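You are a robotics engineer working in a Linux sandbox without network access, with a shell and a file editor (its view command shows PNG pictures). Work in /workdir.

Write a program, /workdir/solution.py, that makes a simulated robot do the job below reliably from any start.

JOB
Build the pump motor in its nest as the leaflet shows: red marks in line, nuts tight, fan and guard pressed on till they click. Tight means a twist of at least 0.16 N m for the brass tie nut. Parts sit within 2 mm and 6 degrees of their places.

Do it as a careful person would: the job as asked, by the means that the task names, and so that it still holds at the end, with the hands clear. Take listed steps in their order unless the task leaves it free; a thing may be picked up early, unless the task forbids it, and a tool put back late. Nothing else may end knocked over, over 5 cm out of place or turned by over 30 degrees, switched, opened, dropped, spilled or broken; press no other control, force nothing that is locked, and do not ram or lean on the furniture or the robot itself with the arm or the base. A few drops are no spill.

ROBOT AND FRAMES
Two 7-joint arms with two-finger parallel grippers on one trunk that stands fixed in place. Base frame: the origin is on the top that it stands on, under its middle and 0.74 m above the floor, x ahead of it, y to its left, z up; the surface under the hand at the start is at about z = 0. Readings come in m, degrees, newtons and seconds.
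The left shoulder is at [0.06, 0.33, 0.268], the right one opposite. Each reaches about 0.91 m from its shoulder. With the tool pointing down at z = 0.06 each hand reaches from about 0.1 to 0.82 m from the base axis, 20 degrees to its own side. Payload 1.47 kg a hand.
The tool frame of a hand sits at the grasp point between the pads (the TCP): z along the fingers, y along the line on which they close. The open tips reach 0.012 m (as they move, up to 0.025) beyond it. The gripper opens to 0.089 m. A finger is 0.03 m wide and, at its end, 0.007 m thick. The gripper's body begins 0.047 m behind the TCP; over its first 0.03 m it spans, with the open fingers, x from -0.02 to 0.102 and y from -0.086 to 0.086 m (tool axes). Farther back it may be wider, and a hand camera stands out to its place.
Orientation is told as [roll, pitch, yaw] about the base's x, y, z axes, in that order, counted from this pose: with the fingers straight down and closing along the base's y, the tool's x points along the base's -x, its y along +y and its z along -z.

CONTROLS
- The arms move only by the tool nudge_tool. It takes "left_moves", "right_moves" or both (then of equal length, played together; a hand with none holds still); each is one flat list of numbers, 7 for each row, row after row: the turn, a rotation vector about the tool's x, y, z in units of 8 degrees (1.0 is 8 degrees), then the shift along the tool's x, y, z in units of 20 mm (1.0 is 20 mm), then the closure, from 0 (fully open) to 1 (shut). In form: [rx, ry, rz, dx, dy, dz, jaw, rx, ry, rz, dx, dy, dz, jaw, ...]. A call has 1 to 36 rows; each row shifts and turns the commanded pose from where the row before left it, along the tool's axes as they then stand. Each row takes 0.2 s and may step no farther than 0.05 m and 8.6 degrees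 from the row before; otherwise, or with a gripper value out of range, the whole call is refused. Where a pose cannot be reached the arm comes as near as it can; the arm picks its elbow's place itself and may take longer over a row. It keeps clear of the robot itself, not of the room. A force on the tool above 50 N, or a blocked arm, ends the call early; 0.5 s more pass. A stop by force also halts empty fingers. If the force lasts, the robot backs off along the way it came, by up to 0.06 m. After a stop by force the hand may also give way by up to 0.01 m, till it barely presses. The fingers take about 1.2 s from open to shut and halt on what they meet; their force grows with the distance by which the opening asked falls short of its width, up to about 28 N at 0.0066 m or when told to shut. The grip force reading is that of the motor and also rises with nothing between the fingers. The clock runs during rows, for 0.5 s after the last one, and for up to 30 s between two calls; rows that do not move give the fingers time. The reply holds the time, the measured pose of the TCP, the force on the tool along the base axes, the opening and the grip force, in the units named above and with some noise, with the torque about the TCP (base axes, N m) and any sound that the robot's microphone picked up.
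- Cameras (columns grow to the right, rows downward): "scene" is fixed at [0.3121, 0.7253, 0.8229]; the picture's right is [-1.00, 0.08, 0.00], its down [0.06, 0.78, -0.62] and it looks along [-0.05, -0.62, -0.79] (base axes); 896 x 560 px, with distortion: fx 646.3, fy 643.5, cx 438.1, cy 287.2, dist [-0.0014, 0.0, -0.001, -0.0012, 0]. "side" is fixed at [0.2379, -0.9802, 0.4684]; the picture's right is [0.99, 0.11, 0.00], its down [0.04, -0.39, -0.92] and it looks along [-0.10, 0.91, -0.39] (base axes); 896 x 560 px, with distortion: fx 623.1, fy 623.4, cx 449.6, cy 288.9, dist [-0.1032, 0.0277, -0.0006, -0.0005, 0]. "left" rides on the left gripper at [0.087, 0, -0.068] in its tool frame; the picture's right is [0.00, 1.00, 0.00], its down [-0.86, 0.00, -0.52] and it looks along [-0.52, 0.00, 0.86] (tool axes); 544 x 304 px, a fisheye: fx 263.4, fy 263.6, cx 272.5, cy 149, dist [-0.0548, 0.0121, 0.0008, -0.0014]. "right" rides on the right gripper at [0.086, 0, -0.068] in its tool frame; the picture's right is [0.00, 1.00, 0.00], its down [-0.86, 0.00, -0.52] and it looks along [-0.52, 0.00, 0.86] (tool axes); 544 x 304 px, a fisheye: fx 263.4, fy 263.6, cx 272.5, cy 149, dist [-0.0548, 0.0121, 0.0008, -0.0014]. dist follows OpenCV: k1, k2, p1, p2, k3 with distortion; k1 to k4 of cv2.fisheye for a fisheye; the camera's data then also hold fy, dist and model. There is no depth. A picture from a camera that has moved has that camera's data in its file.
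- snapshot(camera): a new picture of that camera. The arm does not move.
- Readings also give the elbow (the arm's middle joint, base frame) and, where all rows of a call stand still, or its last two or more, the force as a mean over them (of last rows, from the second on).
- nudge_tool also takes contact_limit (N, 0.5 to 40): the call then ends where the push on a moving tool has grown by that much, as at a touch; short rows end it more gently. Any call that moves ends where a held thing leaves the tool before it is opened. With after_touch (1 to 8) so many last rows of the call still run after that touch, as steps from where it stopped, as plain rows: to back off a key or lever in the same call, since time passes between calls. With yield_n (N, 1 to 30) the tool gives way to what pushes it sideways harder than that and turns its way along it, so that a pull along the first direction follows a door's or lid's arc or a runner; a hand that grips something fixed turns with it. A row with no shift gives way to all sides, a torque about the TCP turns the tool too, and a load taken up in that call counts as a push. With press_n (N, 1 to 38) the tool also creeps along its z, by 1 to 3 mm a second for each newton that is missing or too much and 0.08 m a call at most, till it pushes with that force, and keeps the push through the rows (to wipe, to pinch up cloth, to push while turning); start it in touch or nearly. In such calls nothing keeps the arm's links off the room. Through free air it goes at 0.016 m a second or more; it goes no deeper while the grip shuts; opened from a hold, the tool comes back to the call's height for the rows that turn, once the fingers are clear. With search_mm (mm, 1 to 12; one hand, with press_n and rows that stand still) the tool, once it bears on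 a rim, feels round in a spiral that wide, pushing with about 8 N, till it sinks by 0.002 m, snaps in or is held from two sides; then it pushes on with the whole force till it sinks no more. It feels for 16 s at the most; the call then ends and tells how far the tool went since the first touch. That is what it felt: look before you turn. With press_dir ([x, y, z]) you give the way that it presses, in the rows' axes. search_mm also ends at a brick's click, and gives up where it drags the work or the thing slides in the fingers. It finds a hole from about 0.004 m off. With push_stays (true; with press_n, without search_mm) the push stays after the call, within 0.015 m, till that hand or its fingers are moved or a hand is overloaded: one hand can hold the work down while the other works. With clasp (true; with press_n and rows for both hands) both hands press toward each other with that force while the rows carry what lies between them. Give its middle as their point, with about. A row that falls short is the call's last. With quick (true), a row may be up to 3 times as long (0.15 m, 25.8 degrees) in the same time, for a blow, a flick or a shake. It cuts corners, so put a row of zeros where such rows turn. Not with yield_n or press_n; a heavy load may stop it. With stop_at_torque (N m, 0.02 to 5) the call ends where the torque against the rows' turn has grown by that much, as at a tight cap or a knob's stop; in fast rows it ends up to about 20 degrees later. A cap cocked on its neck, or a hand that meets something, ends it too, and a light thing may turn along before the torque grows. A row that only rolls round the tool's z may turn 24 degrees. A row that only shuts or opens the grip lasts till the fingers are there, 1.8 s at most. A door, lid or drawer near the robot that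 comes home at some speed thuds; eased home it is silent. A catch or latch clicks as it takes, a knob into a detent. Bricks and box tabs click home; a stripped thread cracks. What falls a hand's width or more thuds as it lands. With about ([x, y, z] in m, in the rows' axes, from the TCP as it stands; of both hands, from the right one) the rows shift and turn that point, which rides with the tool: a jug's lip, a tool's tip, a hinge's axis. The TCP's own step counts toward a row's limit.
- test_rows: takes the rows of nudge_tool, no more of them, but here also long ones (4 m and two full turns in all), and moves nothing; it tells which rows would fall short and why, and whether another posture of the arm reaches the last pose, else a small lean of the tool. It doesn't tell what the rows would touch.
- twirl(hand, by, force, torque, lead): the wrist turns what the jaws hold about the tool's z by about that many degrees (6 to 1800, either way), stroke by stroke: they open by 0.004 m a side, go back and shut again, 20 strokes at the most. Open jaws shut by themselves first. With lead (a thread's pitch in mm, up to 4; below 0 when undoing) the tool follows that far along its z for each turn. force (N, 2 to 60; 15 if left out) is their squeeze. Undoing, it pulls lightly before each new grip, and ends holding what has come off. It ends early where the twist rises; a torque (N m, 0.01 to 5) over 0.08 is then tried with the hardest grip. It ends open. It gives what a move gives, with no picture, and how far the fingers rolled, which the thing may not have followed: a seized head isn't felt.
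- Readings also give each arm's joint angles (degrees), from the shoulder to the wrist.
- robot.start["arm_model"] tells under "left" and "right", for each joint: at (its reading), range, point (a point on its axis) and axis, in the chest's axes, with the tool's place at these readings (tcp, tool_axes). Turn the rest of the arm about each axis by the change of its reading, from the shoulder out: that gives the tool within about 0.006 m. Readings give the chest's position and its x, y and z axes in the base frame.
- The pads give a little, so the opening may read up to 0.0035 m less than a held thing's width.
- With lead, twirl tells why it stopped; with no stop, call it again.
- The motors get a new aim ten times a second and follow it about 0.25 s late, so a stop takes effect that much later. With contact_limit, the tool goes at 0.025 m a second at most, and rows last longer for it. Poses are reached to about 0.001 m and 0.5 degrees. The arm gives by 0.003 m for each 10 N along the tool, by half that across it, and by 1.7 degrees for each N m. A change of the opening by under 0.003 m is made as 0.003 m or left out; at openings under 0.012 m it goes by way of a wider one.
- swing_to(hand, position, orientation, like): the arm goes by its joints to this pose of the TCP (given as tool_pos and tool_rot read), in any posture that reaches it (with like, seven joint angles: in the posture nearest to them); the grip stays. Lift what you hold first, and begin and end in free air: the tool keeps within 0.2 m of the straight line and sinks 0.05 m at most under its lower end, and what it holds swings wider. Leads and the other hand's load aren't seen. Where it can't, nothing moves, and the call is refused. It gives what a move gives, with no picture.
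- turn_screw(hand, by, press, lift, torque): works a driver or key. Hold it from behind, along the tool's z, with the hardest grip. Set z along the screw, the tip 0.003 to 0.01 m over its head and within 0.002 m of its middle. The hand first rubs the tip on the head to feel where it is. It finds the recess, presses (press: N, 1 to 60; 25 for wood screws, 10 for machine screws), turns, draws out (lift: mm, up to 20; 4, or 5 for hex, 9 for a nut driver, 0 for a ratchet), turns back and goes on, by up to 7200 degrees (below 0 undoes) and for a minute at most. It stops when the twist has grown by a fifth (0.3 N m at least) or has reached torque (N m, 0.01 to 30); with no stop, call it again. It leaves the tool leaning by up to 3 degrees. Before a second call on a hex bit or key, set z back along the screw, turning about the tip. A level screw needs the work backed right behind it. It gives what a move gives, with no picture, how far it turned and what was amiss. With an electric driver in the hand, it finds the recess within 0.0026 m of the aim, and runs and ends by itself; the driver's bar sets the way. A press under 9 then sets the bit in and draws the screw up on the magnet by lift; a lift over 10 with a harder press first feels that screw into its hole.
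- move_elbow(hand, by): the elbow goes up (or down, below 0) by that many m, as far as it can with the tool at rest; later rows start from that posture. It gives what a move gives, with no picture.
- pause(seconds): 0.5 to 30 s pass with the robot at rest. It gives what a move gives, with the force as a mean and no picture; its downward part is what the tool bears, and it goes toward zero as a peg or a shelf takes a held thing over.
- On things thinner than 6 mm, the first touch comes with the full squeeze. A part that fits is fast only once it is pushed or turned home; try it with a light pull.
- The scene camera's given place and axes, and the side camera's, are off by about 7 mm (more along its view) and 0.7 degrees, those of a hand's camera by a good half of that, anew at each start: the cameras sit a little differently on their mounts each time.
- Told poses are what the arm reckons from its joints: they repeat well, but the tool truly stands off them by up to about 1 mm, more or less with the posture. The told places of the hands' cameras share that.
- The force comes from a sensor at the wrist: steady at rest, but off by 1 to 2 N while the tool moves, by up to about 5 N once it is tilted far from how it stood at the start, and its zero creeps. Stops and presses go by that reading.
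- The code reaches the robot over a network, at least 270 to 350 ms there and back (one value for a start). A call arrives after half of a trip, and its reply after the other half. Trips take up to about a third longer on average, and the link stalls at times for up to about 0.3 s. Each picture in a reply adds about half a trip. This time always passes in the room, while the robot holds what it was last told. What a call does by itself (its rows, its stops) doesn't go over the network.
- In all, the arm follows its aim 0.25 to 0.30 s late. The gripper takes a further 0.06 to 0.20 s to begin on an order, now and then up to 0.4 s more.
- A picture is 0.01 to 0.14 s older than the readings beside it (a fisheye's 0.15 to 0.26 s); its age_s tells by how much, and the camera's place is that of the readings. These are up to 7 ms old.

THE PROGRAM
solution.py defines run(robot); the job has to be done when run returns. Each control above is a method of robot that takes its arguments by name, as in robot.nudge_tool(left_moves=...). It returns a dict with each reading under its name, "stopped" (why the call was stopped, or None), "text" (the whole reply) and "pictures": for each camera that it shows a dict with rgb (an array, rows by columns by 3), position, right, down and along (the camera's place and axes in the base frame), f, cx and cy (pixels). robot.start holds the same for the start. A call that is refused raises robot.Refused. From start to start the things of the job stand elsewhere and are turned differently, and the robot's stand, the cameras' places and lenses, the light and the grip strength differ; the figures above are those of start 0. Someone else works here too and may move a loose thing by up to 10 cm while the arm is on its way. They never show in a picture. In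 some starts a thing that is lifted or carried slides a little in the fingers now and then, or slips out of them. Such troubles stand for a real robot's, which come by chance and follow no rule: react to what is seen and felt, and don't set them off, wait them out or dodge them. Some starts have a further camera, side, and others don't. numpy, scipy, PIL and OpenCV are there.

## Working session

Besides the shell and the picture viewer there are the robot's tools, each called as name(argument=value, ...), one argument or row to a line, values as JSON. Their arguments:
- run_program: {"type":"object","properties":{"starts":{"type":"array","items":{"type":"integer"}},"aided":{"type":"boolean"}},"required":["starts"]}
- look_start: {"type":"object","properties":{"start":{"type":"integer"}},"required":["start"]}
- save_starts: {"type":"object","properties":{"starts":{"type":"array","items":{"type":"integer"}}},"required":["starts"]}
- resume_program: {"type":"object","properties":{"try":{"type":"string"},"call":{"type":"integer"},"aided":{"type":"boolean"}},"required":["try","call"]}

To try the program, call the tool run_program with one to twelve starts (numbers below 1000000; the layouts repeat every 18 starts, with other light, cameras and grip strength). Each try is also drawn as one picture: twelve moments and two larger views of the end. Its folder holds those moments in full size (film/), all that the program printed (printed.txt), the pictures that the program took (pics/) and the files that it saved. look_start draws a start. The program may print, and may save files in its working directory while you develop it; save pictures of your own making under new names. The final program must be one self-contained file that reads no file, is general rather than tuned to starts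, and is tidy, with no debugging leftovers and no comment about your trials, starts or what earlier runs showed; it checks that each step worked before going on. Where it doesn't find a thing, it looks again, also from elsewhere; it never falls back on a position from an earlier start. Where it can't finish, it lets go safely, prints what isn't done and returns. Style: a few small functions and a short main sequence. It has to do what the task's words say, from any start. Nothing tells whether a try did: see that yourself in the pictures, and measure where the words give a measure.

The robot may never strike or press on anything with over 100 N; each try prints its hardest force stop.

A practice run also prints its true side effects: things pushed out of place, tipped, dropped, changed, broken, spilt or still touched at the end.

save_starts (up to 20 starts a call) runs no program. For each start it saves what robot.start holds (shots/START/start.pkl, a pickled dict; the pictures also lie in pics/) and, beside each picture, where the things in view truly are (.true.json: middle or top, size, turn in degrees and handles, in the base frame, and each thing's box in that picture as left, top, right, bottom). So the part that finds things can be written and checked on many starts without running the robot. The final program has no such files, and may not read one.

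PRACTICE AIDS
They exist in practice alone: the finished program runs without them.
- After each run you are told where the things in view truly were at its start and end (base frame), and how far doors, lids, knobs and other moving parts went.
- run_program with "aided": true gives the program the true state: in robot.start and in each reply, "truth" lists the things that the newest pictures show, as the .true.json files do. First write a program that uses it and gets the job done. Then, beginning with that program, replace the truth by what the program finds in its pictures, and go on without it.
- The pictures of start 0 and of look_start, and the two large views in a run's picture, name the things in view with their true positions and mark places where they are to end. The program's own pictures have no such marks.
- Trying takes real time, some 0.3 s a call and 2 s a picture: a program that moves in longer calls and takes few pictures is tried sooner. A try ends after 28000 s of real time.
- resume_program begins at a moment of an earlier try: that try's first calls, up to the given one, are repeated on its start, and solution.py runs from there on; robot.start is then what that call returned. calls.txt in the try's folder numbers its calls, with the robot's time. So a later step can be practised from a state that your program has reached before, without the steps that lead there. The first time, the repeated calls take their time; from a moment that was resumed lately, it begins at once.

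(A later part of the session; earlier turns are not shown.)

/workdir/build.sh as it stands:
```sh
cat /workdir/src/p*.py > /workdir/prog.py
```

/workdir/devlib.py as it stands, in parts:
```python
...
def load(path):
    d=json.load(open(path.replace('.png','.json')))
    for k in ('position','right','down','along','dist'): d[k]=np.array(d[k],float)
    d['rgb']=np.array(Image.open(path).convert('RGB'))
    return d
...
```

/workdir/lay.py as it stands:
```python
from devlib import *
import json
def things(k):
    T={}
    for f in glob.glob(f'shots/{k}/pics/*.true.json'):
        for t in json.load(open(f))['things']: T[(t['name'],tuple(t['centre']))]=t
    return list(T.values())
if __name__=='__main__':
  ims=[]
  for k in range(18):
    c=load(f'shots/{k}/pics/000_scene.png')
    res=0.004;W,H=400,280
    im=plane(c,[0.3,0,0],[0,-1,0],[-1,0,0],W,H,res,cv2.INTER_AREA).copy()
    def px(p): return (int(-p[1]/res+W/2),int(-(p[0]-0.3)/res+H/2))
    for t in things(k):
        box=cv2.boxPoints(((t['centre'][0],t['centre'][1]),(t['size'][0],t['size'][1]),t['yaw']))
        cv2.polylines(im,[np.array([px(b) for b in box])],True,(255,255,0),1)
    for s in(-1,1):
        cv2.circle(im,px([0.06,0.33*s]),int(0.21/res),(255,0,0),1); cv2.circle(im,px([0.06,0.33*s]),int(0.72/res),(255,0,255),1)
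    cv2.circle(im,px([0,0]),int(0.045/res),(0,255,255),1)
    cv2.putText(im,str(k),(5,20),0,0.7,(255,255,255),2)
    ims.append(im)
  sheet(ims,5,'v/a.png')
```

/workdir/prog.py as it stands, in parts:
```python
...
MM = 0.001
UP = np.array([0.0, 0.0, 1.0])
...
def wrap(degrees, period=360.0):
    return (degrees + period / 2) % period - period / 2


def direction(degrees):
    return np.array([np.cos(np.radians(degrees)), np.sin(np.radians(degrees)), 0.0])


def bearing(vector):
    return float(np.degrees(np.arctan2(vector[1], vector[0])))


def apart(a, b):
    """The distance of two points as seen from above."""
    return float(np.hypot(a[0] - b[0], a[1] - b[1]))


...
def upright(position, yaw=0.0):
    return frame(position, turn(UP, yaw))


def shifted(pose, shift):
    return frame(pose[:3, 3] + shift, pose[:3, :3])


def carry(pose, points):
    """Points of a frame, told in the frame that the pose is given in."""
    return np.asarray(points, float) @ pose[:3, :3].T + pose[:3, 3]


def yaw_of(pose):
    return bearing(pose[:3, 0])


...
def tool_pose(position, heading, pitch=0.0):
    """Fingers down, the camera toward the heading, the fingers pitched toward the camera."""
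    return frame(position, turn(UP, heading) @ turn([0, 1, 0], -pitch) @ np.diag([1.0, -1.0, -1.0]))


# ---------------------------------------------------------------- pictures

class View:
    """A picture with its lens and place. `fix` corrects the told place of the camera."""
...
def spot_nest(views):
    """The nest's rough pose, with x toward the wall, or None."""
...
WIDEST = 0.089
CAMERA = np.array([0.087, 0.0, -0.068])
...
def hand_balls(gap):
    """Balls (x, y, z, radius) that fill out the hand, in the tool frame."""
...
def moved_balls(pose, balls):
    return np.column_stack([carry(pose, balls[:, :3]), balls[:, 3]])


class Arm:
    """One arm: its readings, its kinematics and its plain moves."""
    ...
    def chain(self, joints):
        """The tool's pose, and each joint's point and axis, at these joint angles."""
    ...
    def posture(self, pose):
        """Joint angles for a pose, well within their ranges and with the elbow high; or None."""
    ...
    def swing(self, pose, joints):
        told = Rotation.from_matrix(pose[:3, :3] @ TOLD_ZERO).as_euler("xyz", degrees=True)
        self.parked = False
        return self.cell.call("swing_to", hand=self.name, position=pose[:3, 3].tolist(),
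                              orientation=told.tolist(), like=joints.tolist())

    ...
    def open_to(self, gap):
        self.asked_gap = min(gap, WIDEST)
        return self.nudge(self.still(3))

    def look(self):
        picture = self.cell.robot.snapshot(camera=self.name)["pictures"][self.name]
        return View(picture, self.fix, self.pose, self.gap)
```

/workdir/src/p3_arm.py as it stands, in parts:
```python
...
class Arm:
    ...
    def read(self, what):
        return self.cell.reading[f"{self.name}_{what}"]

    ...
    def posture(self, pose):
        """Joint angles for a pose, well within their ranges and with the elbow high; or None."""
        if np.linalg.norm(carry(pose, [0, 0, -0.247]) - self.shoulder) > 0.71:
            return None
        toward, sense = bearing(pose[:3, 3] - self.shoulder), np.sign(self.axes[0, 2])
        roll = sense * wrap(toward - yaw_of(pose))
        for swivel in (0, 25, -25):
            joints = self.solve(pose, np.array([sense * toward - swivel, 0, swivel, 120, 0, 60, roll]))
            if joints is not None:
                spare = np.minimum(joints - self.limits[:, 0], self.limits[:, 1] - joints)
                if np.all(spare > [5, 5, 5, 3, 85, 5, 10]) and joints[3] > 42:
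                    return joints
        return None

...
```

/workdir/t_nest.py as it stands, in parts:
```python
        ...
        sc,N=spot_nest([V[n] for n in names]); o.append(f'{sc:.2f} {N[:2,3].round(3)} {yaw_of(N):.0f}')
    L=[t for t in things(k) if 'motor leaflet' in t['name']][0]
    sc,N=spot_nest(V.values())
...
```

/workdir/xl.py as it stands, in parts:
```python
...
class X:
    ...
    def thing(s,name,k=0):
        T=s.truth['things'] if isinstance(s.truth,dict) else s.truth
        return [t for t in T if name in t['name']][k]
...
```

View /workdir/v/a.png

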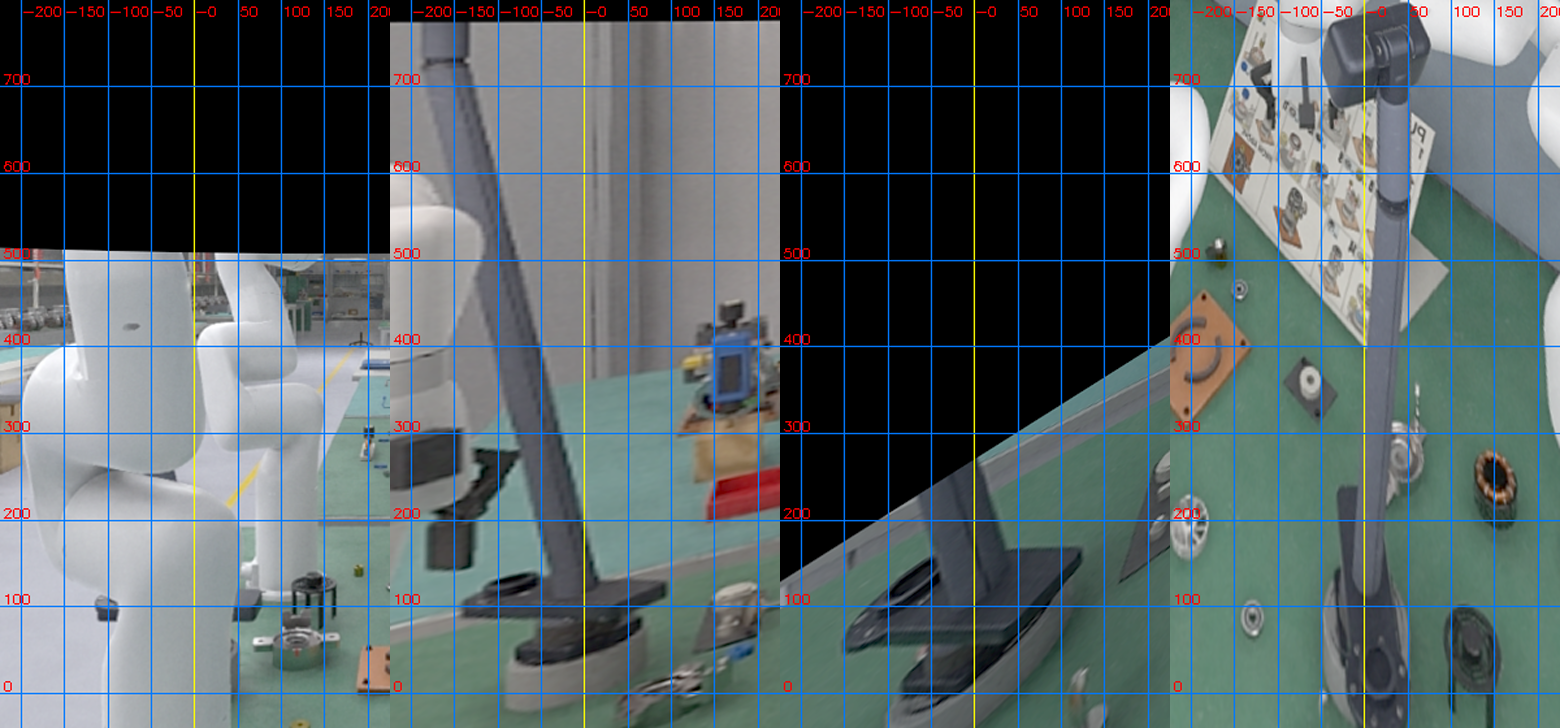

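```bash
cd /workdir; cat > src/p4_cell.py <<'E'

# ---------------------------------------------------------------- the work cell

# Obstacles are upright cylinders: x, y, radius, bottom, top.
MAST = np.array([(0, 0, 0.049, 0, 0.085)]
                + [(x, 0, 0.031, 0.083, 0.112) for x in np.linspace(-0.085, 0.05, 6)]
                + [(0.01 - 0.18 * z, 0, 0.025, z - 0.03, z + 0.03) for z in np.arange(0.14, 0.8, 0.06)])
ARM_FOOT = np.array([(0, 0, 0.065, 0, 0.015), (0, 0, 0.05, 0, 0.2), (0, 0, 0.07, 0.2, 0.33), (-0.06, 0, 0.025, 0, 0.07)])
LEAFLET = np.array([0.193, 0.42, 0.265])
WALL_BEHIND_NEST = 0.46
LOOK_HEIGHT, LOOK_PITCH = 0.18, 20
SURVEY_HEIGHT, SURVEY_PITCH = 0.39, 28


def distance_to(balls, cylinders):
    """The room that is left between each ball and its nearest cylinder."""
    if not len(cylinders):
        return np.ones(len(balls))
    aside = np.linalg.norm(balls[:, None, :2] - cylinders[:, :2], axis=2) - cylinders[:, 2]
    above = np.maximum(balls[:, 2:3] - cylinders[:, 4], cylinders[:, 3] - balls[:, 2:3])
    room = np.where((aside > 0) & (above > 0), np.hypot(aside, above), np.maximum(aside, above))
    return room.min(1) - balls[:, 3]


class Cell:
    """The robot and what it knows of the bench."""

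    def __init__(self, robot):
        self.robot, self.reading = robot, robot.start
        self.arms = [Arm(self, name) for name in ("left", "right")]
        self.nest = self.leaflet = None
        self.things = []

    def call(self, control, **arguments):
        self.reading = getattr(self.robot, control)(**arguments)
        return self.reading

    def other(self, arm):
        return self.arms[arm is self.arms[0]]

    def obstacles(self, arm, without=None, parked=False):
        """Cylinders for the robot's body, the other arm, and the things on the bench."""
        other = self.other(arm)
        hand, links = other.balls(self.parking(other)[1] if parked else other.joints, other.asked_gap, other.load)
        balls = np.concatenate([hand[hand[:, 3] > 0.005], links])
        solids = [MAST, np.column_stack([balls[:, [0, 1, 3]], balls[:, 2] - balls[:, 3], balls[:, 2] + balls[:, 3]])]
        solids += [ARM_FOOT + [*each.shoulder[:2], 0, 0, 0] for each in self.arms]
        return np.concatenate(solids + [thing.cylinders() for thing in self.things if thing is not without])

    def room_at_wall(self, balls):
        """The room that is left to the wall and to the leaflet before it."""
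        if self.nest is None:
            return 1.0
        room = WALL_BEHIND_NEST - carry(np.linalg.inv(self.nest), balls[:, :3])[:, 0]
        if self.leaflet is not None:
            x, y, z = carry(np.linalg.inv(self.leaflet), balls[:, :3]).T
            deep, wide, high = LEAFLET
            slope = (z * deep - (x + deep / 2) * high) / np.hypot(deep, high)
            room = np.minimum(room, np.max([slope, np.abs(y) - wide / 2, z - high, np.abs(x) - deep / 2], 0) - 0.012)
        return float(np.min(room - balls[:, 3]))

    def room(self, arm, joints, obstacles, gap=None, load=None):
        """The least room that an arm has in a posture."""
        hand, links = arm.balls(joints, arm.asked_gap if gap is None else gap, arm.load if load is None else load)
        body = hand[hand[:, 3] > 0.01]
        return min(distance_to(hand, obstacles).min(), distance_to(links[3:], obstacles).min(),
                   self.room_at_wall(np.concatenate([hand, links])), np.min(body[:, 2] - body[:, 3]))

    def routes(self, arm, pose, joints):
        """Lists of postures that lead to a pose, from the straight way to high and drawn-in ones."""
        yield [joints]
        for height, radius in itertools.product((0.2, 0.26, 0.33, 0.42), (0.7, 0.45, 0.28)):
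            stops = []
            for end in (arm.pose, pose):
                out = (end[:3, 3] - arm.shoulder) * [1, 1, 0]
                lifted = shifted(end, max(0, height - end[2, 3]) * UP)
                drawn = shifted(lifted, -out * max(0, 1 - radius / np.linalg.norm(out)))
                stops.append([arm.posture(each) for each in ([lifted, drawn] if apart(drawn[:3, 3], lifted[:3, 3]) else [lifted])])
            stops = [stop for stop in stops[0] + stops[1][::-1] if stop is not None]
            yield stops + [joints]

    def travel(self, arm, pose, joints):
        """Swings an arm to a pose by a free way. Tells whether it got there."""
        obstacles = self.obstacles(arm)
        wanted = min(0.025, *(self.room(arm, end, obstacles) - 0.004 for end in (arm.joints, joints)))
        for route in self.routes(arm, pose, joints):
            legs = list(zip([arm.joints] + route, route))
            if all(self.room(arm, a + t * (b - a), obstacles) > wanted
                   for a, b in legs for t in np.linspace(0, 1, 3 + int(np.abs(b - a).max() / 4))[1:]):
                break
        else:
            return False
        try:
            for a, b in legs:
                pieces = int(np.ceil(max(abs(b[0] - a[0]) / 75, np.abs(b - a).max() / 400) - 0.005))
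                for stop in np.linspace(a, b, pieces + 1)[1:]:
                    if np.abs(stop - joints).max() > 2:
                        arm.swing(arm.chain(stop)[0], stop)
            arm.swing(pose, joints)
        except self.robot.Refused:
            return False
        return np.linalg.norm(arm.pose[:3, 3] - pose[:3, 3]) < 5 * MM

    def parking(self, arm):
        """A pose and posture at the arm's own side, out of the other's way and off the wall."""
        best = None
        for toward, twist in itertools.product((75, 55, 95, 115, 35, 15), (0, 90, -90)):
            position = arm.shoulder * [1, 1, 0] + 0.24 * direction(arm.side * toward) + 0.36 * UP
            pose = tool_pose(position, arm.side * toward + twist)
            joints = arm.posture(pose)
            room = self.room_at_wall(np.concatenate(arm.balls(joints, WIDEST, arm.load)))
            if best is None or room > best[2]:
                best = (pose, joints, room)
            if room > 0.04:
                break
        return best[:2]

    def park(self, arm):
        if not arm.parked:
            arm.parked = self.travel(arm, *self.parking(arm))

    def goto(self, arm, pose, joints):
        self.park(self.other(arm))
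        return self.travel(arm, pose, joints)

    def lookouts(self, target, height, pitch, arms, headings, places):
        """Poses from which a hand camera sees a point, as (cost, arm, pose), cheapest first."""
        options = []
        for arm, heading, (aside, toward, higher) in itertools.product(arms, headings, places):
            eye = np.r_[target[:2], height + higher] + aside * direction(toward)
            ahead = (target - eye) @ direction(heading)
            pose = tool_pose([0, 0, 0], heading, pitch + np.degrees(np.arctan2(ahead, eye[2] - target[2])))
            pose = shifted(pose, eye - carry(pose, CAMERA))
            roll = abs(wrap(heading - bearing(target - arm.shoulder)))
            cost = 10 * aside + 8 * higher + 0.3 * arm.parked + roll / 500 + abs(apart(target, arm.shoulder) - 0.38) / 2
            options.append((cost, arm, pose))
        return sorted(options, key=lambda option: option[0])

    def look_at(self, target, height=LOOK_HEIGHT, pitch=LOOK_PITCH, arms=None, headings=range(0, 360, 30), places=None):
        """A picture of a point from as straight above as can be, or None."""
        if places is None:
            places = [(0, 0, higher) for higher in (0, 0.04, 0.1)]
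            places += itertools.product((0.05, 0.1, 0.16), range(0, 360, 45), (0, 0.06))
        solids = {arm: self.obstacles(arm, parked=True) for arm in self.arms}
        for _, arm, pose in self.lookouts(target, height, pitch, arms or self.arms, headings, places):
            sight = np.linspace(carry(pose, CAMERA), target, 16)[:-2]
            sight = np.column_stack([sight, np.full(len(sight), 0.008)])[sight[:, 2] > 0.08]
            hand = moved_balls(pose, hand_balls(WIDEST))
            if min(distance_to(hand, solids[arm]).min(), self.room_at_wall(hand)) < 0.012:
                continue
            if distance_to(sight, MAST).min() < 0:
                continue
            joints = arm.posture(pose)
            if joints is not None and self.room(arm, joints, solids[arm], WIDEST) > 0.012 and self.goto(arm, pose, joints):
                if arm.asked_gap < WIDEST:
                    arm.open_to(WIDEST)
                return arm, arm.look()
        return None, None

E
sh build.sh
cat > dev.py <<'E'
import os, json, time, pickle, numpy as np
from PIL import Image
np.set_printoptions(precision=4,suppress=True,linewidth=200)
def number(): return int(os.getcwd().split('start')[-1].split('_')[0])
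class Spy:
    """logs calls and saves each snapshot with camera data, readings and truth"""
    def __init__(s,robot):
        s.robot=robot; s.start=robot.start; s.Refused=robot.Refused; s.last=robot.start; s.n=0; s.tag=''
        s.truth={}; s.note(robot.start); os.makedirs('my',exist_ok=True); s.log=open('log.txt','w')
        pickle.dump(robot.start,open('my/start.pkl','wb'))
    def note(s,r):
        s.seen=r.get('truth') or getattr(s,'seen',[])
    def say(s,*a): print(*a,file=s.log,flush=True)
    def __getattr__(s,name):
        def call(**kw):
            s.n+=1; t=time.time()
            try: r=getattr(s.robot,name)(**kw)
            except s.Refused as e:
                s.say(f'{s.n} {name} REFUSED',str(e)[:200],{k:np.round(v,3).tolist() for k,v in kw.items() if k in('position','like')}); raise
            s.note(r)
            if name=='snapshot':
                pic=r['pictures'][kw['camera']]
                d=dict(picture=pic,camera=kw['camera'],read={k:v for k,v in s.last.items() if k not in('pictures','text','arm_model','truth')},truth=r.get('truth'),tag=s.tag)
                pickle.dump(d,open(f'my/{s.n:04d}_{s.tag}.pkl','wb')); s.say(f'{s.n} snap {kw["camera"]} {s.tag}')
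            elif name=='test_rows': s.say(f'{s.n} test',r['text'][:200])
            else:
                s.last=r; h=kw.get('hand') or ('left' if 'left_moves' in kw else 'right')
                opt={k:(np.round(v,4).tolist() if not isinstance(v,(str,bool)) else v) for k,v in kw.items() if k not in('hand','left_moves','right_moves','position','orientation','like')}
                known=('clock','left_','right_','chest','left joints','right joints','truth')
                extra=[l for l in r['text'].split('\n') if not l.startswith(known)]
                s.say(f"{s.n} {r['clock']} {name[:5]} {h[0]} {opt or ''} p{np.round(np.array(r[h+'_tool_pos'])*1000,1).tolist()} r{r[h+'_tool_rot']} F{r.get(h+'_mean force',r[h+'_wrist_force'])} gap{r[h+'_finger_gap']*1000:.1f}",
                      'q%s'%np.round(r[h+'_joint angles']).astype(int).tolist() if name=='swing_to' else '',' | '.join(extra)[:420])
            return r
        return call
E
cat > solution.py <<'E'
import sys; sys.path.insert(0,'/workdir')
from prog import *
from dev import *
from lay import things
class Th:
    def __init__(s,t): s.t=t
    def cylinders(s):
        t=s.t; return np.array([[*t['centre'][:2],max(t['size'][:2])/2+0.003,0,t['foot_top_z'][1]]])
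def run(robot):
    import lay; os.chdir('/workdir'); k=None
def run(robot):
    n=number(); cwd=os.getcwd(); os.chdir('/workdir'); T=things(n%18); os.chdir(cwd)
    spy=Spy(robot); cell=Cell(spy)
    L=[t for t in T if 'motor leaflet' in t['name']][0]
    cell.leaflet=upright([*L['centre'][:2],0],L['yaw']+90)
    N=spot_nest([View(p) for p in robot.start['pictures'].values()])[1]
    yaw=yaw_of(N)+round((L['yaw']+90-yaw_of(N))/90)*90
    cell.nest=upright(N[:3,3],yaw); N=cell.nest
    names=('shield','bearing','stator','rotor','spacer','crankcase','eccentric','rod','collar','nut','fan','guard')
    parts=[t for t in T if t['name'].split()[-1] in names and apart(t['centre'],N[:3,3])<0.75]
    cell.things=[Th(t) for t in parts]
    spy.say('nest',N[:3,3],yaw)
    for arm in cell.arms:
        b=bearing(N[:3,3]-arm.shoulder)
        for i,(rel,h,pitch,aside) in enumerate([(-135,0.18,20,0),(-45,0.18,20,0),(0,0.28,28,0),(0,0.2,25,0.09),(45,0.18,20,0),(135,0.18,20,0)]):
            spy.tag=f'cal{arm.name}{i}'
            places=[(aside,b+rel,z) for z in (0,0.03,0.06,0.1)]
            a,v=cell.look_at(N[:3,3],h,pitch,[arm],[b+rel+d for d in(0,-15,15)],places)
            if a is None: spy.say('NOLOOK',spy.tag)
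    pts=[carry(N,[x,y,0]) for y in (-0.5,-0.3,-0.1,0.1,0.3,0.5) for x in ((-0.16,0.1) if round(y*10)%4==1 else (0.1,-0.16))]
    for i,p in enumerate(pts):
        spy.tag=f'survey{i}'
        a,v=cell.look_at(p,SURVEY_HEIGHT,SURVEY_PITCH)
        if a is None: spy.say('NOLOOK',spy.tag,p)
    for t in sorted(parts,key=lambda t:-t['centre'][1]):
        spy.tag='top_'+t['name'].replace(' ','-')
        a,v=cell.look_at(np.array([*t['centre'][:2],0.01]))
        if a is None: spy.say('NOLOOK',spy.tag,t['centre'])
    print('done',spy.last['clock'])
E
cat > fake.py <<'E'
"""offline stand-in robot: kinematics only"""
import pickle, numpy as np, sys, os
sys.path.insert(0,'/workdir')
import prog
from scipy.spatial.transform import Rotation
class Fake:
    class Refused(Exception): pass
    def __init__(s,k):
        s.start=pickle.load(open(f'/workdir/shots/{k}/start.pkl','rb')); s.r=dict(s.start); s.r['text']=''; s.swings=0
    def swing_to(s,hand,position,orientation,like):
        s.swings+=1
        s.r=dict(s.r); s.r[hand+'_tool_pos']=list(position); s.r[hand+'_tool_rot']=list(np.round(orientation,2)); s.r[hand+'_joint angles']=list(like); return s.r
    def nudge_tool(s,**kw): return s.r
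    def snapshot(s,camera): return dict(pictures={camera:s.start['pictures'][camera]})
E
cat > /tmp/t.py <<'E'
import sys,os,time; sys.path.insert(0,'/workdir')
from fake import *
import solution
for k in map(int,sys.argv[1:]):
    os.makedirs(f'/tmp/f_start{k}',exist_ok=True); os.chdir(f'/tmp/f_start{k}'); t=time.time(); f=Fake(k); solution.run(f)
    print(k,f.swings,round(time.time()-t),[l for l in open('log.txt') if 'NOLOOK' in l])
E
python /tmp/t.py 0 2 11 13 16
```

```text
done 0.0
0 61 4 []
done 0.0
2 77 9 []
done 0.0
11 64 4 ['NOLOOK calright0\n']
done 0.0
13 84 10 []
done 0.0
16 79 58 []
```

```bash
cd /workdir; grep -n "swing" /tmp/f_start16/log.txt | head -24 | cut -c1-170; cat > /tmp/t2.py <<'E'
import sys,os,time; sys.path.insert(0,'/workdir')
from fake import *
import solution, prog
old=prog.Cell.travel
def tr(s,arm,pose,j):
    t=time.time(); r=old(s,arm,pose,j)
    if not r or time.time()-t>1: print(arm.name,r,round(time.time()-t,1),arm.joints.round(),j.round(),pose[:3,3].round(3))
    return r
prog.Cell.travel=tr
for k in map(int,sys.argv[1:]):
    os.makedirs(f'/tmp/f_start{k}',exist_ok=True); os.chdir(f'/tmp/f_start{k}'); f=Fake(k); solution.run(f)
E
python /tmp/t2.py 16 | head -20
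```

```text
2:1 0.0 swing r  p[122.2, -561.8, 360.0] r[np.float64(0.0), np.float64(0.0), np.float64(105.0)] F[0.0, 0.0, 0.0] gap88.8 q[-75, -46, 0, 133, 0, 93, 0] 
3:2 0.0 swing l  p[358.2, -216.1, 86.3] r[np.float64(0.0), np.float64(20.0), np.float64(-6.03)] F[0.0, 0.0, 0.0] gap88.8 q[56, 50, 0, 66, 15, 78, -135] 
5:4 0.0 swing l  p[306.1, -151.8, 86.3] r[np.float64(-0.0), np.float64(20.0), np.float64(83.97)] F[0.0, 0.0, 0.0] gap88.8 q[62, 17, 0, 126, 30, 23, -60] 
7:6 0.0 swing l  p[281.8, -169.0, 179.1] r[np.float64(0.0), np.float64(28.0), np.float64(113.97)] F[0.0, 0.0, 0.0] gap88.8 q[66, 4, 0, 133, 0, 15, 0] 
9:8 0.0 swing l  p[301.6, -213.6, 130.8] r[np.float64(0.0), np.float64(0.77), np.float64(113.97)] F[0.0, 0.0, 0.0] gap88.8 q[66, 29, 0, 95, 0, 56, 0] 
11:10 0.0 swing l  p[252.7, -175.6, 86.3] r[np.float64(0.0), np.float64(20.0), np.float64(143.97)] F[0.0, 0.0, 0.0] gap88.8 q[71, 17, 0, 126, -30, 23, 60] 
13:12 0.0 swing l  p[265.6, -257.3, 86.3] r[np.float64(0.0), np.float64(20.0), np.float64(-126.03)] F[0.0, 0.0, 0.0] gap88.8 q[76, 50, 0, 66, -15, 78, 135] 
15:14 0.0 swing r  p[344.6, -439.3, 229.1] r[np.float64(10.02), np.float64(5.05), np.float64(93.29)] F[0.0, 0.0, 0.0] gap88.8 q[-15, -26, 0, 141, -8, 74, 75] 
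16:15 0.0 swing r  p[303.5, -151.6, 86.3] r[np.float64(0.0), np.float64(20.0), np.float64(86.57)] F[0.0, 0.0, 0.0] gap88.8 q[45, -6, 0, 149, -16, 54, 150] 
18:17 0.0 swing r  p[251.2, -177.8, 146.3] r[np.float64(0.0), np.float64(20.0), np.float64(146.57)] F[0.0, 0.0, 0.0] gap88.8 q[55, -45, 0, 169, -24, 57, 101] 
20:19 0.0 swing l  p[265.5, -257.1, 199.9] r[np.float64(-0.0), np.float64(20.0), np.float64(-126.03)] F[0.0, 0.0, 0.0] gap88.8 q[77, 47, 0, 53, -15, 93, 132] 
21:20 0.0 swing l  p[152.5, 65.7, 200.0] r[np.float64(-0.0), np.float64(20.0), np.float64(-126.03)] F[0.0, 0.0, 0.0] gap88.8 q[82, -24, 0, 144, -14, 75, 141] 
22:21 0.0 swing l  p[326.8, 259.1, 254.1] r[np.float64(-3.41), np.float64(13.22), np.float64(-81.36)] F[0.0, 0.0, 0.0] gap88.8 q[23, -32, 0, 140, -10, 81, 124] 
23:22 0.0 swing l  p[259.9, 500.5, 308.0] r[np.float64(-3.44), np.float64(6.0), np.float64(-37.45)] F[0.0, 0.0, 0.0] gap88.8 q[-36, -39, 0, 136, -5, 87, 107] 
24:23 0.0 swing l  p[39.0, 569.1, 360.0] r[np.float64(0.0), np.float64(0.0), np.float64(5.0)] F[0.0, 0.0, 0.0] gap88.8 q[-95, -46, 0, 133, 0, 93, 90] 
25:24 0.0 swing r  p[259.8, -230.1, 279.1] r[np.float64(0.0), np.float64(28.0), np.float64(-153.43)] F[0.0, 0.0, 0.0] gap88.8 q[27, -86, 0, 169, 0, 69, 0] 
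27:26 0.0 swing r  p[303.5, -208.2, 130.8] r[np.float64(0.0), np.float64(0.77), np.float64(-153.43)] F[0.0, 0.0, 0.0] gap88.8 q[27, -33, 0, 164, 0, 48, 0] 
29:28 0.0 swing r  p[296.5, -268.4, 116.3] r[np.float64(0.0), np.float64(20.0), np.float64(-93.43)] F[0.0, 0.0, 0.0] gap88.8 q[0, -40, 0, 172, 27, 50, -104] 
31:30 0.0 swing r  p[348.8, -242.2, 86.3] r[np.float64(0.0), np.float64(20.0), np.float64(-33.43)] F[0.0, 0.0, 0.0] gap88.8 q[9, -6, 0, 149, 16, 54, -150] 
33:32 0.0 swing r  p[674.4, -500.2, 289.1] r[np.float64(0.0), np.float64(28.0), np.float64(180.0)] F[0.0, 0.0, 0.0] gap88.8 q[-17, 12, 0, 101, 13, 40, -25] 
35:34 0.0 swing r  p[493.4, -658.4, 289.1] r[np.float64(0.0), np.float64(28.0), np.float64(150.0)] F[0.0, 0.0, 0.0] gap88.8 q[-38, -6, 0, 124, 7, 34, -13] 
37:36 0.0 swing r  p[354.4, -514.5, 289.1] r[np.float64(0.0), np.float64(28.0), np.float64(150.0)] F[0.0, 0.0, 0.0] gap88.8 q[-33, -49, 0, 156, 2, 44, -4] 
39:38 0.0 swing r  p[535.4, -356.3, 289.1] r[np.float64(0.0), np.float64(28.0), np.float64(180.0)] F[0.0, 0.0, 0.0] gap88.8 q[-4, -19, 0, 137, 3, 34, -6] 
41:40 0.0 swing r  p[402.5, -234.9, 289.1] r[np.float64(0.0), np.float64(28.0), np.float64(-150.0)] F[0.0, 0.0, 0.0] gap88.8 q[11, -46, 0, 154, 12, 45, -25] 
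left False 0.1 [ 76.  50.   0.  66. -15.  78. 135.] [-95. -46.   0. 133.  -0.  93.  90.] [0.039 0.569 0.36 ]
left False 0.0 [ 76.  50.   0.  66. -15.  78. 135.] [-95. -46.   0. 133.  -0.  93.  90.] [0.039 0.569 0.36 ]
right False 0.2 [ 45.  -6.   0. 149. -16.  54. 150.] [ 53. -40.   0. 172. -27.  50. 104.] [ 0.251 -0.178  0.116]
left False 0.0 [ 76.  50.   0.  66. -15.  78. 135.] [-95. -46.   0. 133.  -0.  93.  90.] [0.039 0.569 0.36 ]
right False 0.1 [ 94. -92.   0. 167.  12.  80. -25.] [141. -18.   0. 130. -30.  67.  92.] [-0.185 -0.     0.289]
right False 0.2 [ 94. -92.   0. 167.  12.  80. -25.] [141.  -3.   0. 112. -26.  82. 117.] [-0.201  0.016  0.289]
right False 0.2 [ 94. -92.   0. 167.  12.  80. -25.] [136.  11.   0.  93. -19.  96. 138.] [-0.207  0.039  0.289]
left False 0.1 [-95. -46.   0. 133.  -0.  93.  90.] [146. -44.   0. 150. -27.  60.  67.] [-0.162  0.083  0.289]
left False 0.1 [-95. -46.   0. 133.  -0.  93.  90.] [152. -27.   0. 136. -29.  74. 101.] [-0.185  0.077  0.289]
right False 0.3 [-75. -46.   0. 133.  -0.  93.  -0.] [141. -19.   0. 124. -29.  72.  90.] [-0.185 -0.     0.329]
left False 0.1 [-95. -46.   0. 133.  -0.  93.  90.] [149. -11.   0. 120. -24.  86. 124.] [-0.201  0.061  0.289]
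right False 0.3 [-75. -46.   0. 133.  -0.  93.  -0.] [141.  -3.   0. 106. -26.  88. 115.] [-0.201  0.016  0.329]
right False 0.3 [-75. -46.   0. 133.  -0.  93.  -0.] [129. -32.   0. 144.  -5.  44.  12.] [-0.187 -0.006  0.292]
left False 0.1 [-95. -46.   0. 133.  -0.  93.  90.] [143.   2.   0. 105. -17.  96. 145.] [-0.207  0.039  0.289]
right False 0.3 [-75. -46.   0. 133.  -0.  93.  -0.] [137.  12.   0.  87. -19. 102. 136.] [-0.207  0.039  0.329]
right False 0.3 [-75. -46.   0. 133.  -0.  93.  -0.] [133. -21.   0. 133. -19.  52.  53.] [-0.198  0.02   0.294]
right False 0.3 [-75. -46.   0. 133.  -0.  93.  -0.] [139. -25.   0. 138. -27.  51.  64.] [-0.212 -0.006  0.289]
right False 0.3 [-75. -46.   0. 133.  -0.  93.  -0.] [143. -32.   0. 146. -34.  50.  71.] [-0.198 -0.032  0.285]
right False 0.3 [-75. -46.   0. 133.  -0.  93.  -0.] [141. -41.   0. 152. -36.  50.  70.] [-0.162 -0.043  0.284]
left False 0.1 [-95. -46.   0. 133.  -0.  93.  90.] [134.   9.   0.  94.  -7. 103. 164.] [-0.201  0.016  0.289]Traceback (most recent call last):
  File "/tmp/t2.py", line 11, in <module>
    os.makedirs(f'/tmp/f_start{k}',exist_ok=True); os.chdir(f'/tmp/f_start{k}'); f=Fake(k); solution.run(f)
                                                                                            ~~~~~~~~~~~~^^^
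  File "/workdir/solution.py", line 33, in run
    a,v=cell.look_at(p,SURVEY_HEIGHT,SURVEY_PITCH)
        ~~~~~~~~~~~~^^^^^^^^^^^^^^^^^^^^^^^^^^^^^^
  File "/workdir/prog.py", line 464, in look_at
    if joints is not None and self.room(arm, joints, solids[arm], WIDEST) > 0.012 and self.goto(arm, pose, joints):
                                                                                      ~~~~~~~~~^^^^^^^^^^^^^^^^^^^
  File "/workdir/prog.py", line 434, in goto
    return self.travel(arm, pose, joints)
           ~~~~~~~~~~~^^^^^^^^^^^^^^^^^^^
  File "/tmp/t2.py", line 7, in tr
    if not r or time.time()-t>1: print(arm.name,r,round(time.time()-t,1),arm.joints.round(),j.round(),pose[:3,3].round(3))
                                 ~~~~~^^^^^^^^^^^^^^^^^^^^^^^^^^^^^^^^^^^^^^^^^^^^^^^^^^^^^^^^^^^^^^^^^^^^^^^^^^^^^^^^^^^^
BrokenPipeError: [Errno 32] Broken pipe
```

```bash
cd /workdir; python - <<'E'
s=open('src/p3_arm.py').read()
s=s.replace("and joints[3] > 42:","and joints[1] > -68 and joints[3] > 42:")
open('src/p3_arm.py','w').write(s)
s=open('src/p4_cell.py').read()
s=s.replace("(0.2, 0.26, 0.33, 0.42), (0.7, 0.45, 0.28))","(0.2, 0.26, 0.33, 0.42), (0.9, 0.45, 0.3, 0.19))")
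s=s.replace("""        for toward, twist in itertools.product((75, 55, 95, 115, 35, 15), (0, 90, -90)):
            position = arm.shoulder * [1, 1, 0] + 0.24 * direction""","""        for toward, radius, twist in itertools.product((70, 90, 50, 110, 30), (0.3, 0.24), (0, 90, -90)):
            position = arm.shoulder * [1, 1, 0] + radius * direction""")
open('src/p4_cell.py','w').write(s)
s=open('solution.py').read()
s=s.replace("        spy.tag=f'survey{i}'\n","        spy.tag=f'survey{i}'; p[0]=max(p[0],-0.08)\n")
open('solution.py','w').write(s)
E
sh build.sh; python /tmp/t2.py 16 2 13 10 | head -20;  python /tmp/t.py 1 3 4 5 6 7 8 9 12 14 15 17 | grep -v done
```

```text
left False 0.1 [ 76.  50.   0.  66. -15.  78. 135.] [-110.  -34.    0.  126.   -0.   88.   -0.] [-0.043  0.612  0.36 ]
left False 0.1 [ 76.  50.   0.  66. -15.  78. 135.] [-110.  -34.    0.  126.   -0.   88.   -0.] [-0.043  0.612  0.36 ]
right False 0.3 [ 45.  -6.   0. 149. -16.  54. 150.] [ 53. -40.   0. 172. -27.  50. 104.] [ 0.251 -0.178  0.116]
left False 0.1 [ 76.  50.   0.  66. -15.  78. 135.] [-110.  -34.    0.  126.   -0.   88.   -0.] [-0.043  0.612  0.36 ]
right False 0.1 [152. -63.   0. 156. -28.  89.  93.] [138. -23.   0. 136. -35.  65.  92.] [-0.149  0.005  0.286]
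right False 0.1 [152. -63.   0. 156. -28.  89.  93.] [134.  -4.   0. 115. -30.  79. 112.] [-0.151  0.053  0.288]
right False 0.1 [152. -63.   0. 156. -28.  89.  93.] [140.  -6.   0. 118. -32.  82. 118.] [-0.159  0.022  0.285]
right False 0.1 [152. -63.   0. 156. -28.  89.  93.] [131.  12.   0.  95. -25.  96. 133.] [-0.151  0.074  0.285]
right False 0.2 [152. -63.   0. 156. -28.  89.  93.] [135.   9.   0.  98. -24.  98. 137.] [-0.162  0.039  0.284]
left False 0.1 [-110.  -34.    0.  126.   -0.   88.   -0.] [ 78. -67.   0. 162.  34.  75. -78.] [-0.017  0.09   0.284]
left False 0.1 [-110.  -34.    0.  126.   -0.   88.   -0.] [157. -48.   0. 151. -34.  82. 103.] [-0.097  0.118  0.285]
left False 0.1 [-110.  -34.    0.  126.   -0.   88.   -0.] [156. -39.   0. 147. -36.  79. 106.] [-0.131  0.102  0.284]
left False 0.1 [-110.  -34.    0.  126.   -0.   88.   -0.] [150. -33.   0. 142. -33.  74. 100.] [-0.149  0.072  0.286]
left False 0.1 [-110.  -34.    0.  126.   -0.   88.   -0.] [143. -35.   0. 140. -24.  87. 117.] [-0.086  0.098  0.291]
left False 0.1 [-110.  -34.    0.  126.   -0.   88.   -0.] [151. -29.   0. 137. -27.  90. 125.] [-0.113  0.108  0.286]
left False 0.1 [-110.  -34.    0.  126.   -0.   88.   -0.] [153. -20.   0. 131. -29.  90. 128.] [-0.143  0.09   0.284]
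left False 0.1 [-110.  -34.    0.  126.   -0.   88.   -0.] [149. -15.   0. 126. -30.  87. 125.] [-0.159  0.055  0.285]
right False 0.3 [-70. -34.   0. 126.  -0.  88.  -0.] [135. -30.   0. 142. -26.  50.  59.] [-0.18  -0.006  0.289]
left False 0.1 [-110.  -34.    0.  126.   -0.   88.   -0.] [135. -22.   0. 128. -16.  91. 137.] [-0.098  0.074  0.294]
left False 0.1 [-110.  -34.    0.  126.   -0.   88.   -0.] [142. -17.   0. 124. -17.  95. 143.] [-0.125  0.089  0.289]
1 60 4 ['NOLOOK calright2\n']
3 101 16 ['NOLOOK calleft2\n']
4 64 4 ['NOLOOK calleft2\n']
5 54 14 ['NOLOOK calleft2\n', 'NOLOOK calright0\n']
6 66 4 ['NOLOOK calright2\n']
7 54 4 ['NOLOOK calright2\n']
8 55 4 ['NOLOOK calright2\n']
9 55 4 []
12 55 4 ['NOLOOK calright2\n']
14 76 5 ['NOLOOK calleft2\n', 'NOLOOK calright0\n']
15 67 6 ['NOLOOK calleft5\n', 'NOLOOK calright1\n', 'NOLOOK calright2\n', 'NOLOOK calright4\n']
17 55 4 []Traceback (most recent call last):
  File "/tmp/t2.py", line 11, in <module>
    os.makedirs(f'/tmp/f_start{k}',exist_ok=True); os.chdir(f'/tmp/f_start{k}'); f=Fake(k); solution.run(f)
                                                                                            ~~~~~~~~~~~~^^^
  File "/workdir/solution.py", line 37, in run
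    a,v=cell.look_at(np.array([*t['centre'][:2],0.01]))
        ~~~~~~~~~~~~^^^^^^^^^^^^^^^^^^^^^^^^^^^^^^^^^^^
  File "/workdir/prog.py", line 464, in look_at
    if joints is not None and self.room(arm, joints, solids[arm], WIDEST) > 0.012 and self.goto(arm, pose, joints):
                                                                                      ~~~~~~~~~^^^^^^^^^^^^^^^^^^^
  File "/workdir/prog.py", line 434, in goto
    return self.travel(arm, pose, joints)
           ~~~~~~~~~~~^^^^^^^^^^^^^^^^^^^
  File "/tmp/t2.py", line 7, in tr
    if not r or time.time()-t>1: print(arm.name,r,round(time.time()-t,1),arm.joints.round(),j.round(),pose[:3,3].round(3))
                                 ~~~~~^^^^^^^^^^^^^^^^^^^^^^^^^^^^^^^^^^^^^^^^^^^^^^^^^^^^^^^^^^^^^^^^^^^^^^^^^^^^^^^^^^^^
BrokenPipeError: [Errno 32] Broken pipe
```

```bash
cd /workdir; python - <<'E'
s=open('src/p4_cell.py').read()
a=s.index('    def routes(self'); b=s.index('    def parking(self')
s=s[:a]+'''    def route(self, arm, pose, joints):
        """Postures that lead an arm to a pose by free ways: straight, over the top, or round about."""
        obstacles = self.obstacles(arm)
        at_ends = min(self.room(arm, end, obstacles) for end in (arm.joints, joints)) - 0.004

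        def free(stops, margin):
            return all(self.room(arm, between, obstacles) > min(margin, at_ends) for a, b in itertools.pairwise(stops)
                       for between in np.linspace(a, b, 3 + int(np.abs(b - a) @ [0.3, 0.3, 0.2, 0.2, 0.1, 0.1, 0.1]))[1:])

        for height in (0, 0.2, 0.26, 0.33):
            stops = [arm.posture(shifted(end, (height - end[2, 3]) * UP)) for end in (arm.pose, pose) if end[2, 3] < height]
            stops = [arm.joints] + [stop for stop in stops if stop is not None] + [joints]
            if free(stops, 0.025):
                return stops
        trees, dice = ([[arm.joints]], [[joints]]), np.random.default_rng(0)
        for attempt in range(240):
            toward = dice.choice([arm.joints[0], joints[0]]) * np.sign(arm.axes[0, 2]) + dice.normal(0, 10 + attempt / 4)
            place = arm.shoulder * [1, 1, 0] + dice.uniform(0.15, 0.45) * direction(toward) + dice.uniform(0.2, 0.46) * UP
            stop = arm.posture(tool_pose(place, toward + dice.uniform(-160, 160)))
            margin = 0.025 if attempt < 60 else 0.01
            if stop is None or self.room(arm, stop, obstacles) < margin:
                continue
            joined = []
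            for tree in trees:
                nearest = sorted(tree, key=lambda way: np.abs(way[-1] - stop).sum() + 40 * len(way))[:2]
                way = next((way for way in nearest if free([way[-1], stop], margin)), None)
                if way is not None:
                    tree.append(way + [stop])
                    joined.append(way)
            if len(joined) == 2:
                return joined[0] + [stop] + joined[1][::-1]
        return None

    def travel(self, arm, pose, joints):
        """Swings an arm to a pose. Tells whether it got there."""
        stops = self.route(arm, pose, joints)
        if stops is None:
            return False
        try:
            for a, b in itertools.pairwise(stops):
                for stop in np.linspace(a, b, 2 + int(abs(b[0] - a[0]) / 80))[1:]:
                    arm.swing(pose if np.allclose(stop, joints) else arm.chain(stop)[0], stop)
        except self.robot.Refused:
            return False
        return np.linalg.norm(arm.pose[:3, 3] - pose[:3, 3]) < 5 * MM

'''+s[b:]
s=s.replace("""        for _, arm, pose in self.lookouts(""","""        failures = 0
        for _, arm, pose in self.lookouts(""")
s=s.replace("""            if joints is not None and self.room(arm, joints, solids[arm], WIDEST) > 0.012 and self.goto(arm, pose, joints):
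                if arm.asked_gap < WIDEST:
                    arm.open_to(WIDEST)
                return arm, arm.look()
""","""            if joints is None or self.room(arm, joints, solids[arm], WIDEST) < 0.012:
                continue
            if self.goto(arm, pose, joints):
                if arm.asked_gap < WIDEST:
                    arm.open_to(WIDEST)
                return arm, arm.look()
            failures += 1
            if failures == 8:
                break
""")
open('src/p4_cell.py','w').write(s)
s=open('solution.py').read()
s=s.replace("(0,0.28,28,0)","(0,0.26,12,0)")
open('solution.py','w').write(s)
E
sh build.sh; python /tmp/t2.py 16 2 13 10 | head -20;  python /tmp/t.py 1 3 4 5 11 14 15 16 | grep -v done
```

```text
left True 1.1 [-110.  -34.    0.  126.   -0.   88.   -0.] [-110.  -34.    0.  126.   -0.   88.   -0.] [-0.043  0.612  0.36 ]
left False 1.8 [-110.  -34.    0.  126.   -0.   88.   -0.] [136. -22.   0. 167. -35.  35. 105.] [-0.114  0.096  0.086]
left False 2.1 [-110.  -34.    0.  126.   -0.   88.   -0.] [138.  -9.   0. 153. -27.  46. 128.] [-0.136  0.074  0.086]
done 0.0
right True 1.3 [-110.  -34.    0.  126.   -0.   88.    0.] [-110.  -34.    0.  126.   -0.   88.    0.] [-0.043 -0.612  0.36 ]
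right True 1.4 [ 78.  47.   0.  71. -16.  76. 136.] [ 78.  47.   0.  71. -16.  76. 136.] [0.25  0.252 0.086]
right True 1.3 [-110.  -34.    0.  126.   -0.   88.    0.] [-110.  -34.    0.  126.   -0.   88.    0.] [-0.043 -0.612  0.36 ]
right True 1.2 [ 80.  18.   0. 127.  13.  16. -21.] [ 80.  18.   0. 127.  13.  16. -21.] [0.156 0.216 0.086]
done 0.0
right True 1.1 [-110.  -34.    0.  126.    0.   88.   -0.] [-110.  -34.    0.  126.    0.   88.   -0.] [-0.043 -0.612  0.36 ]
right True 1.4 [ 77.  45.   0.  74. -16.  74. 136.] [ 77.  45.   0.  74. -16.  74. 136.] [0.25  0.242 0.086]
right True 1.4 [-110.  -34.    0.  126.    0.   88.   -0.] [-110.  -34.    0.  126.    0.   88.   -0.] [-0.043 -0.612  0.36 ]
done 0.0
left True 1.2 [-110.  -34.    0.  126.    0.   88.   90.] [-110.  -34.    0.  126.    0.   88.   90.] [-0.043  0.612  0.36 ]
done 0.0
1 59 4 ['NOLOOK calright2\n']
3 87 11 ['NOLOOK calleft2\n']
4 60 4 []
5 61 44 ['NOLOOK calleft2\n', 'NOLOOK calright0\n']
11 57 4 ['NOLOOK calleft2\n', 'NOLOOK calright0\n']
14 74 4 ['NOLOOK calleft2\n', 'NOLOOK calright0\n']
15 59 4 ['NOLOOK calleft5\n', 'NOLOOK calright1\n', 'NOLOOK calright2\n', 'NOLOOK calright4\n']
16 84 13 ['NOLOOK calright2\n']
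```

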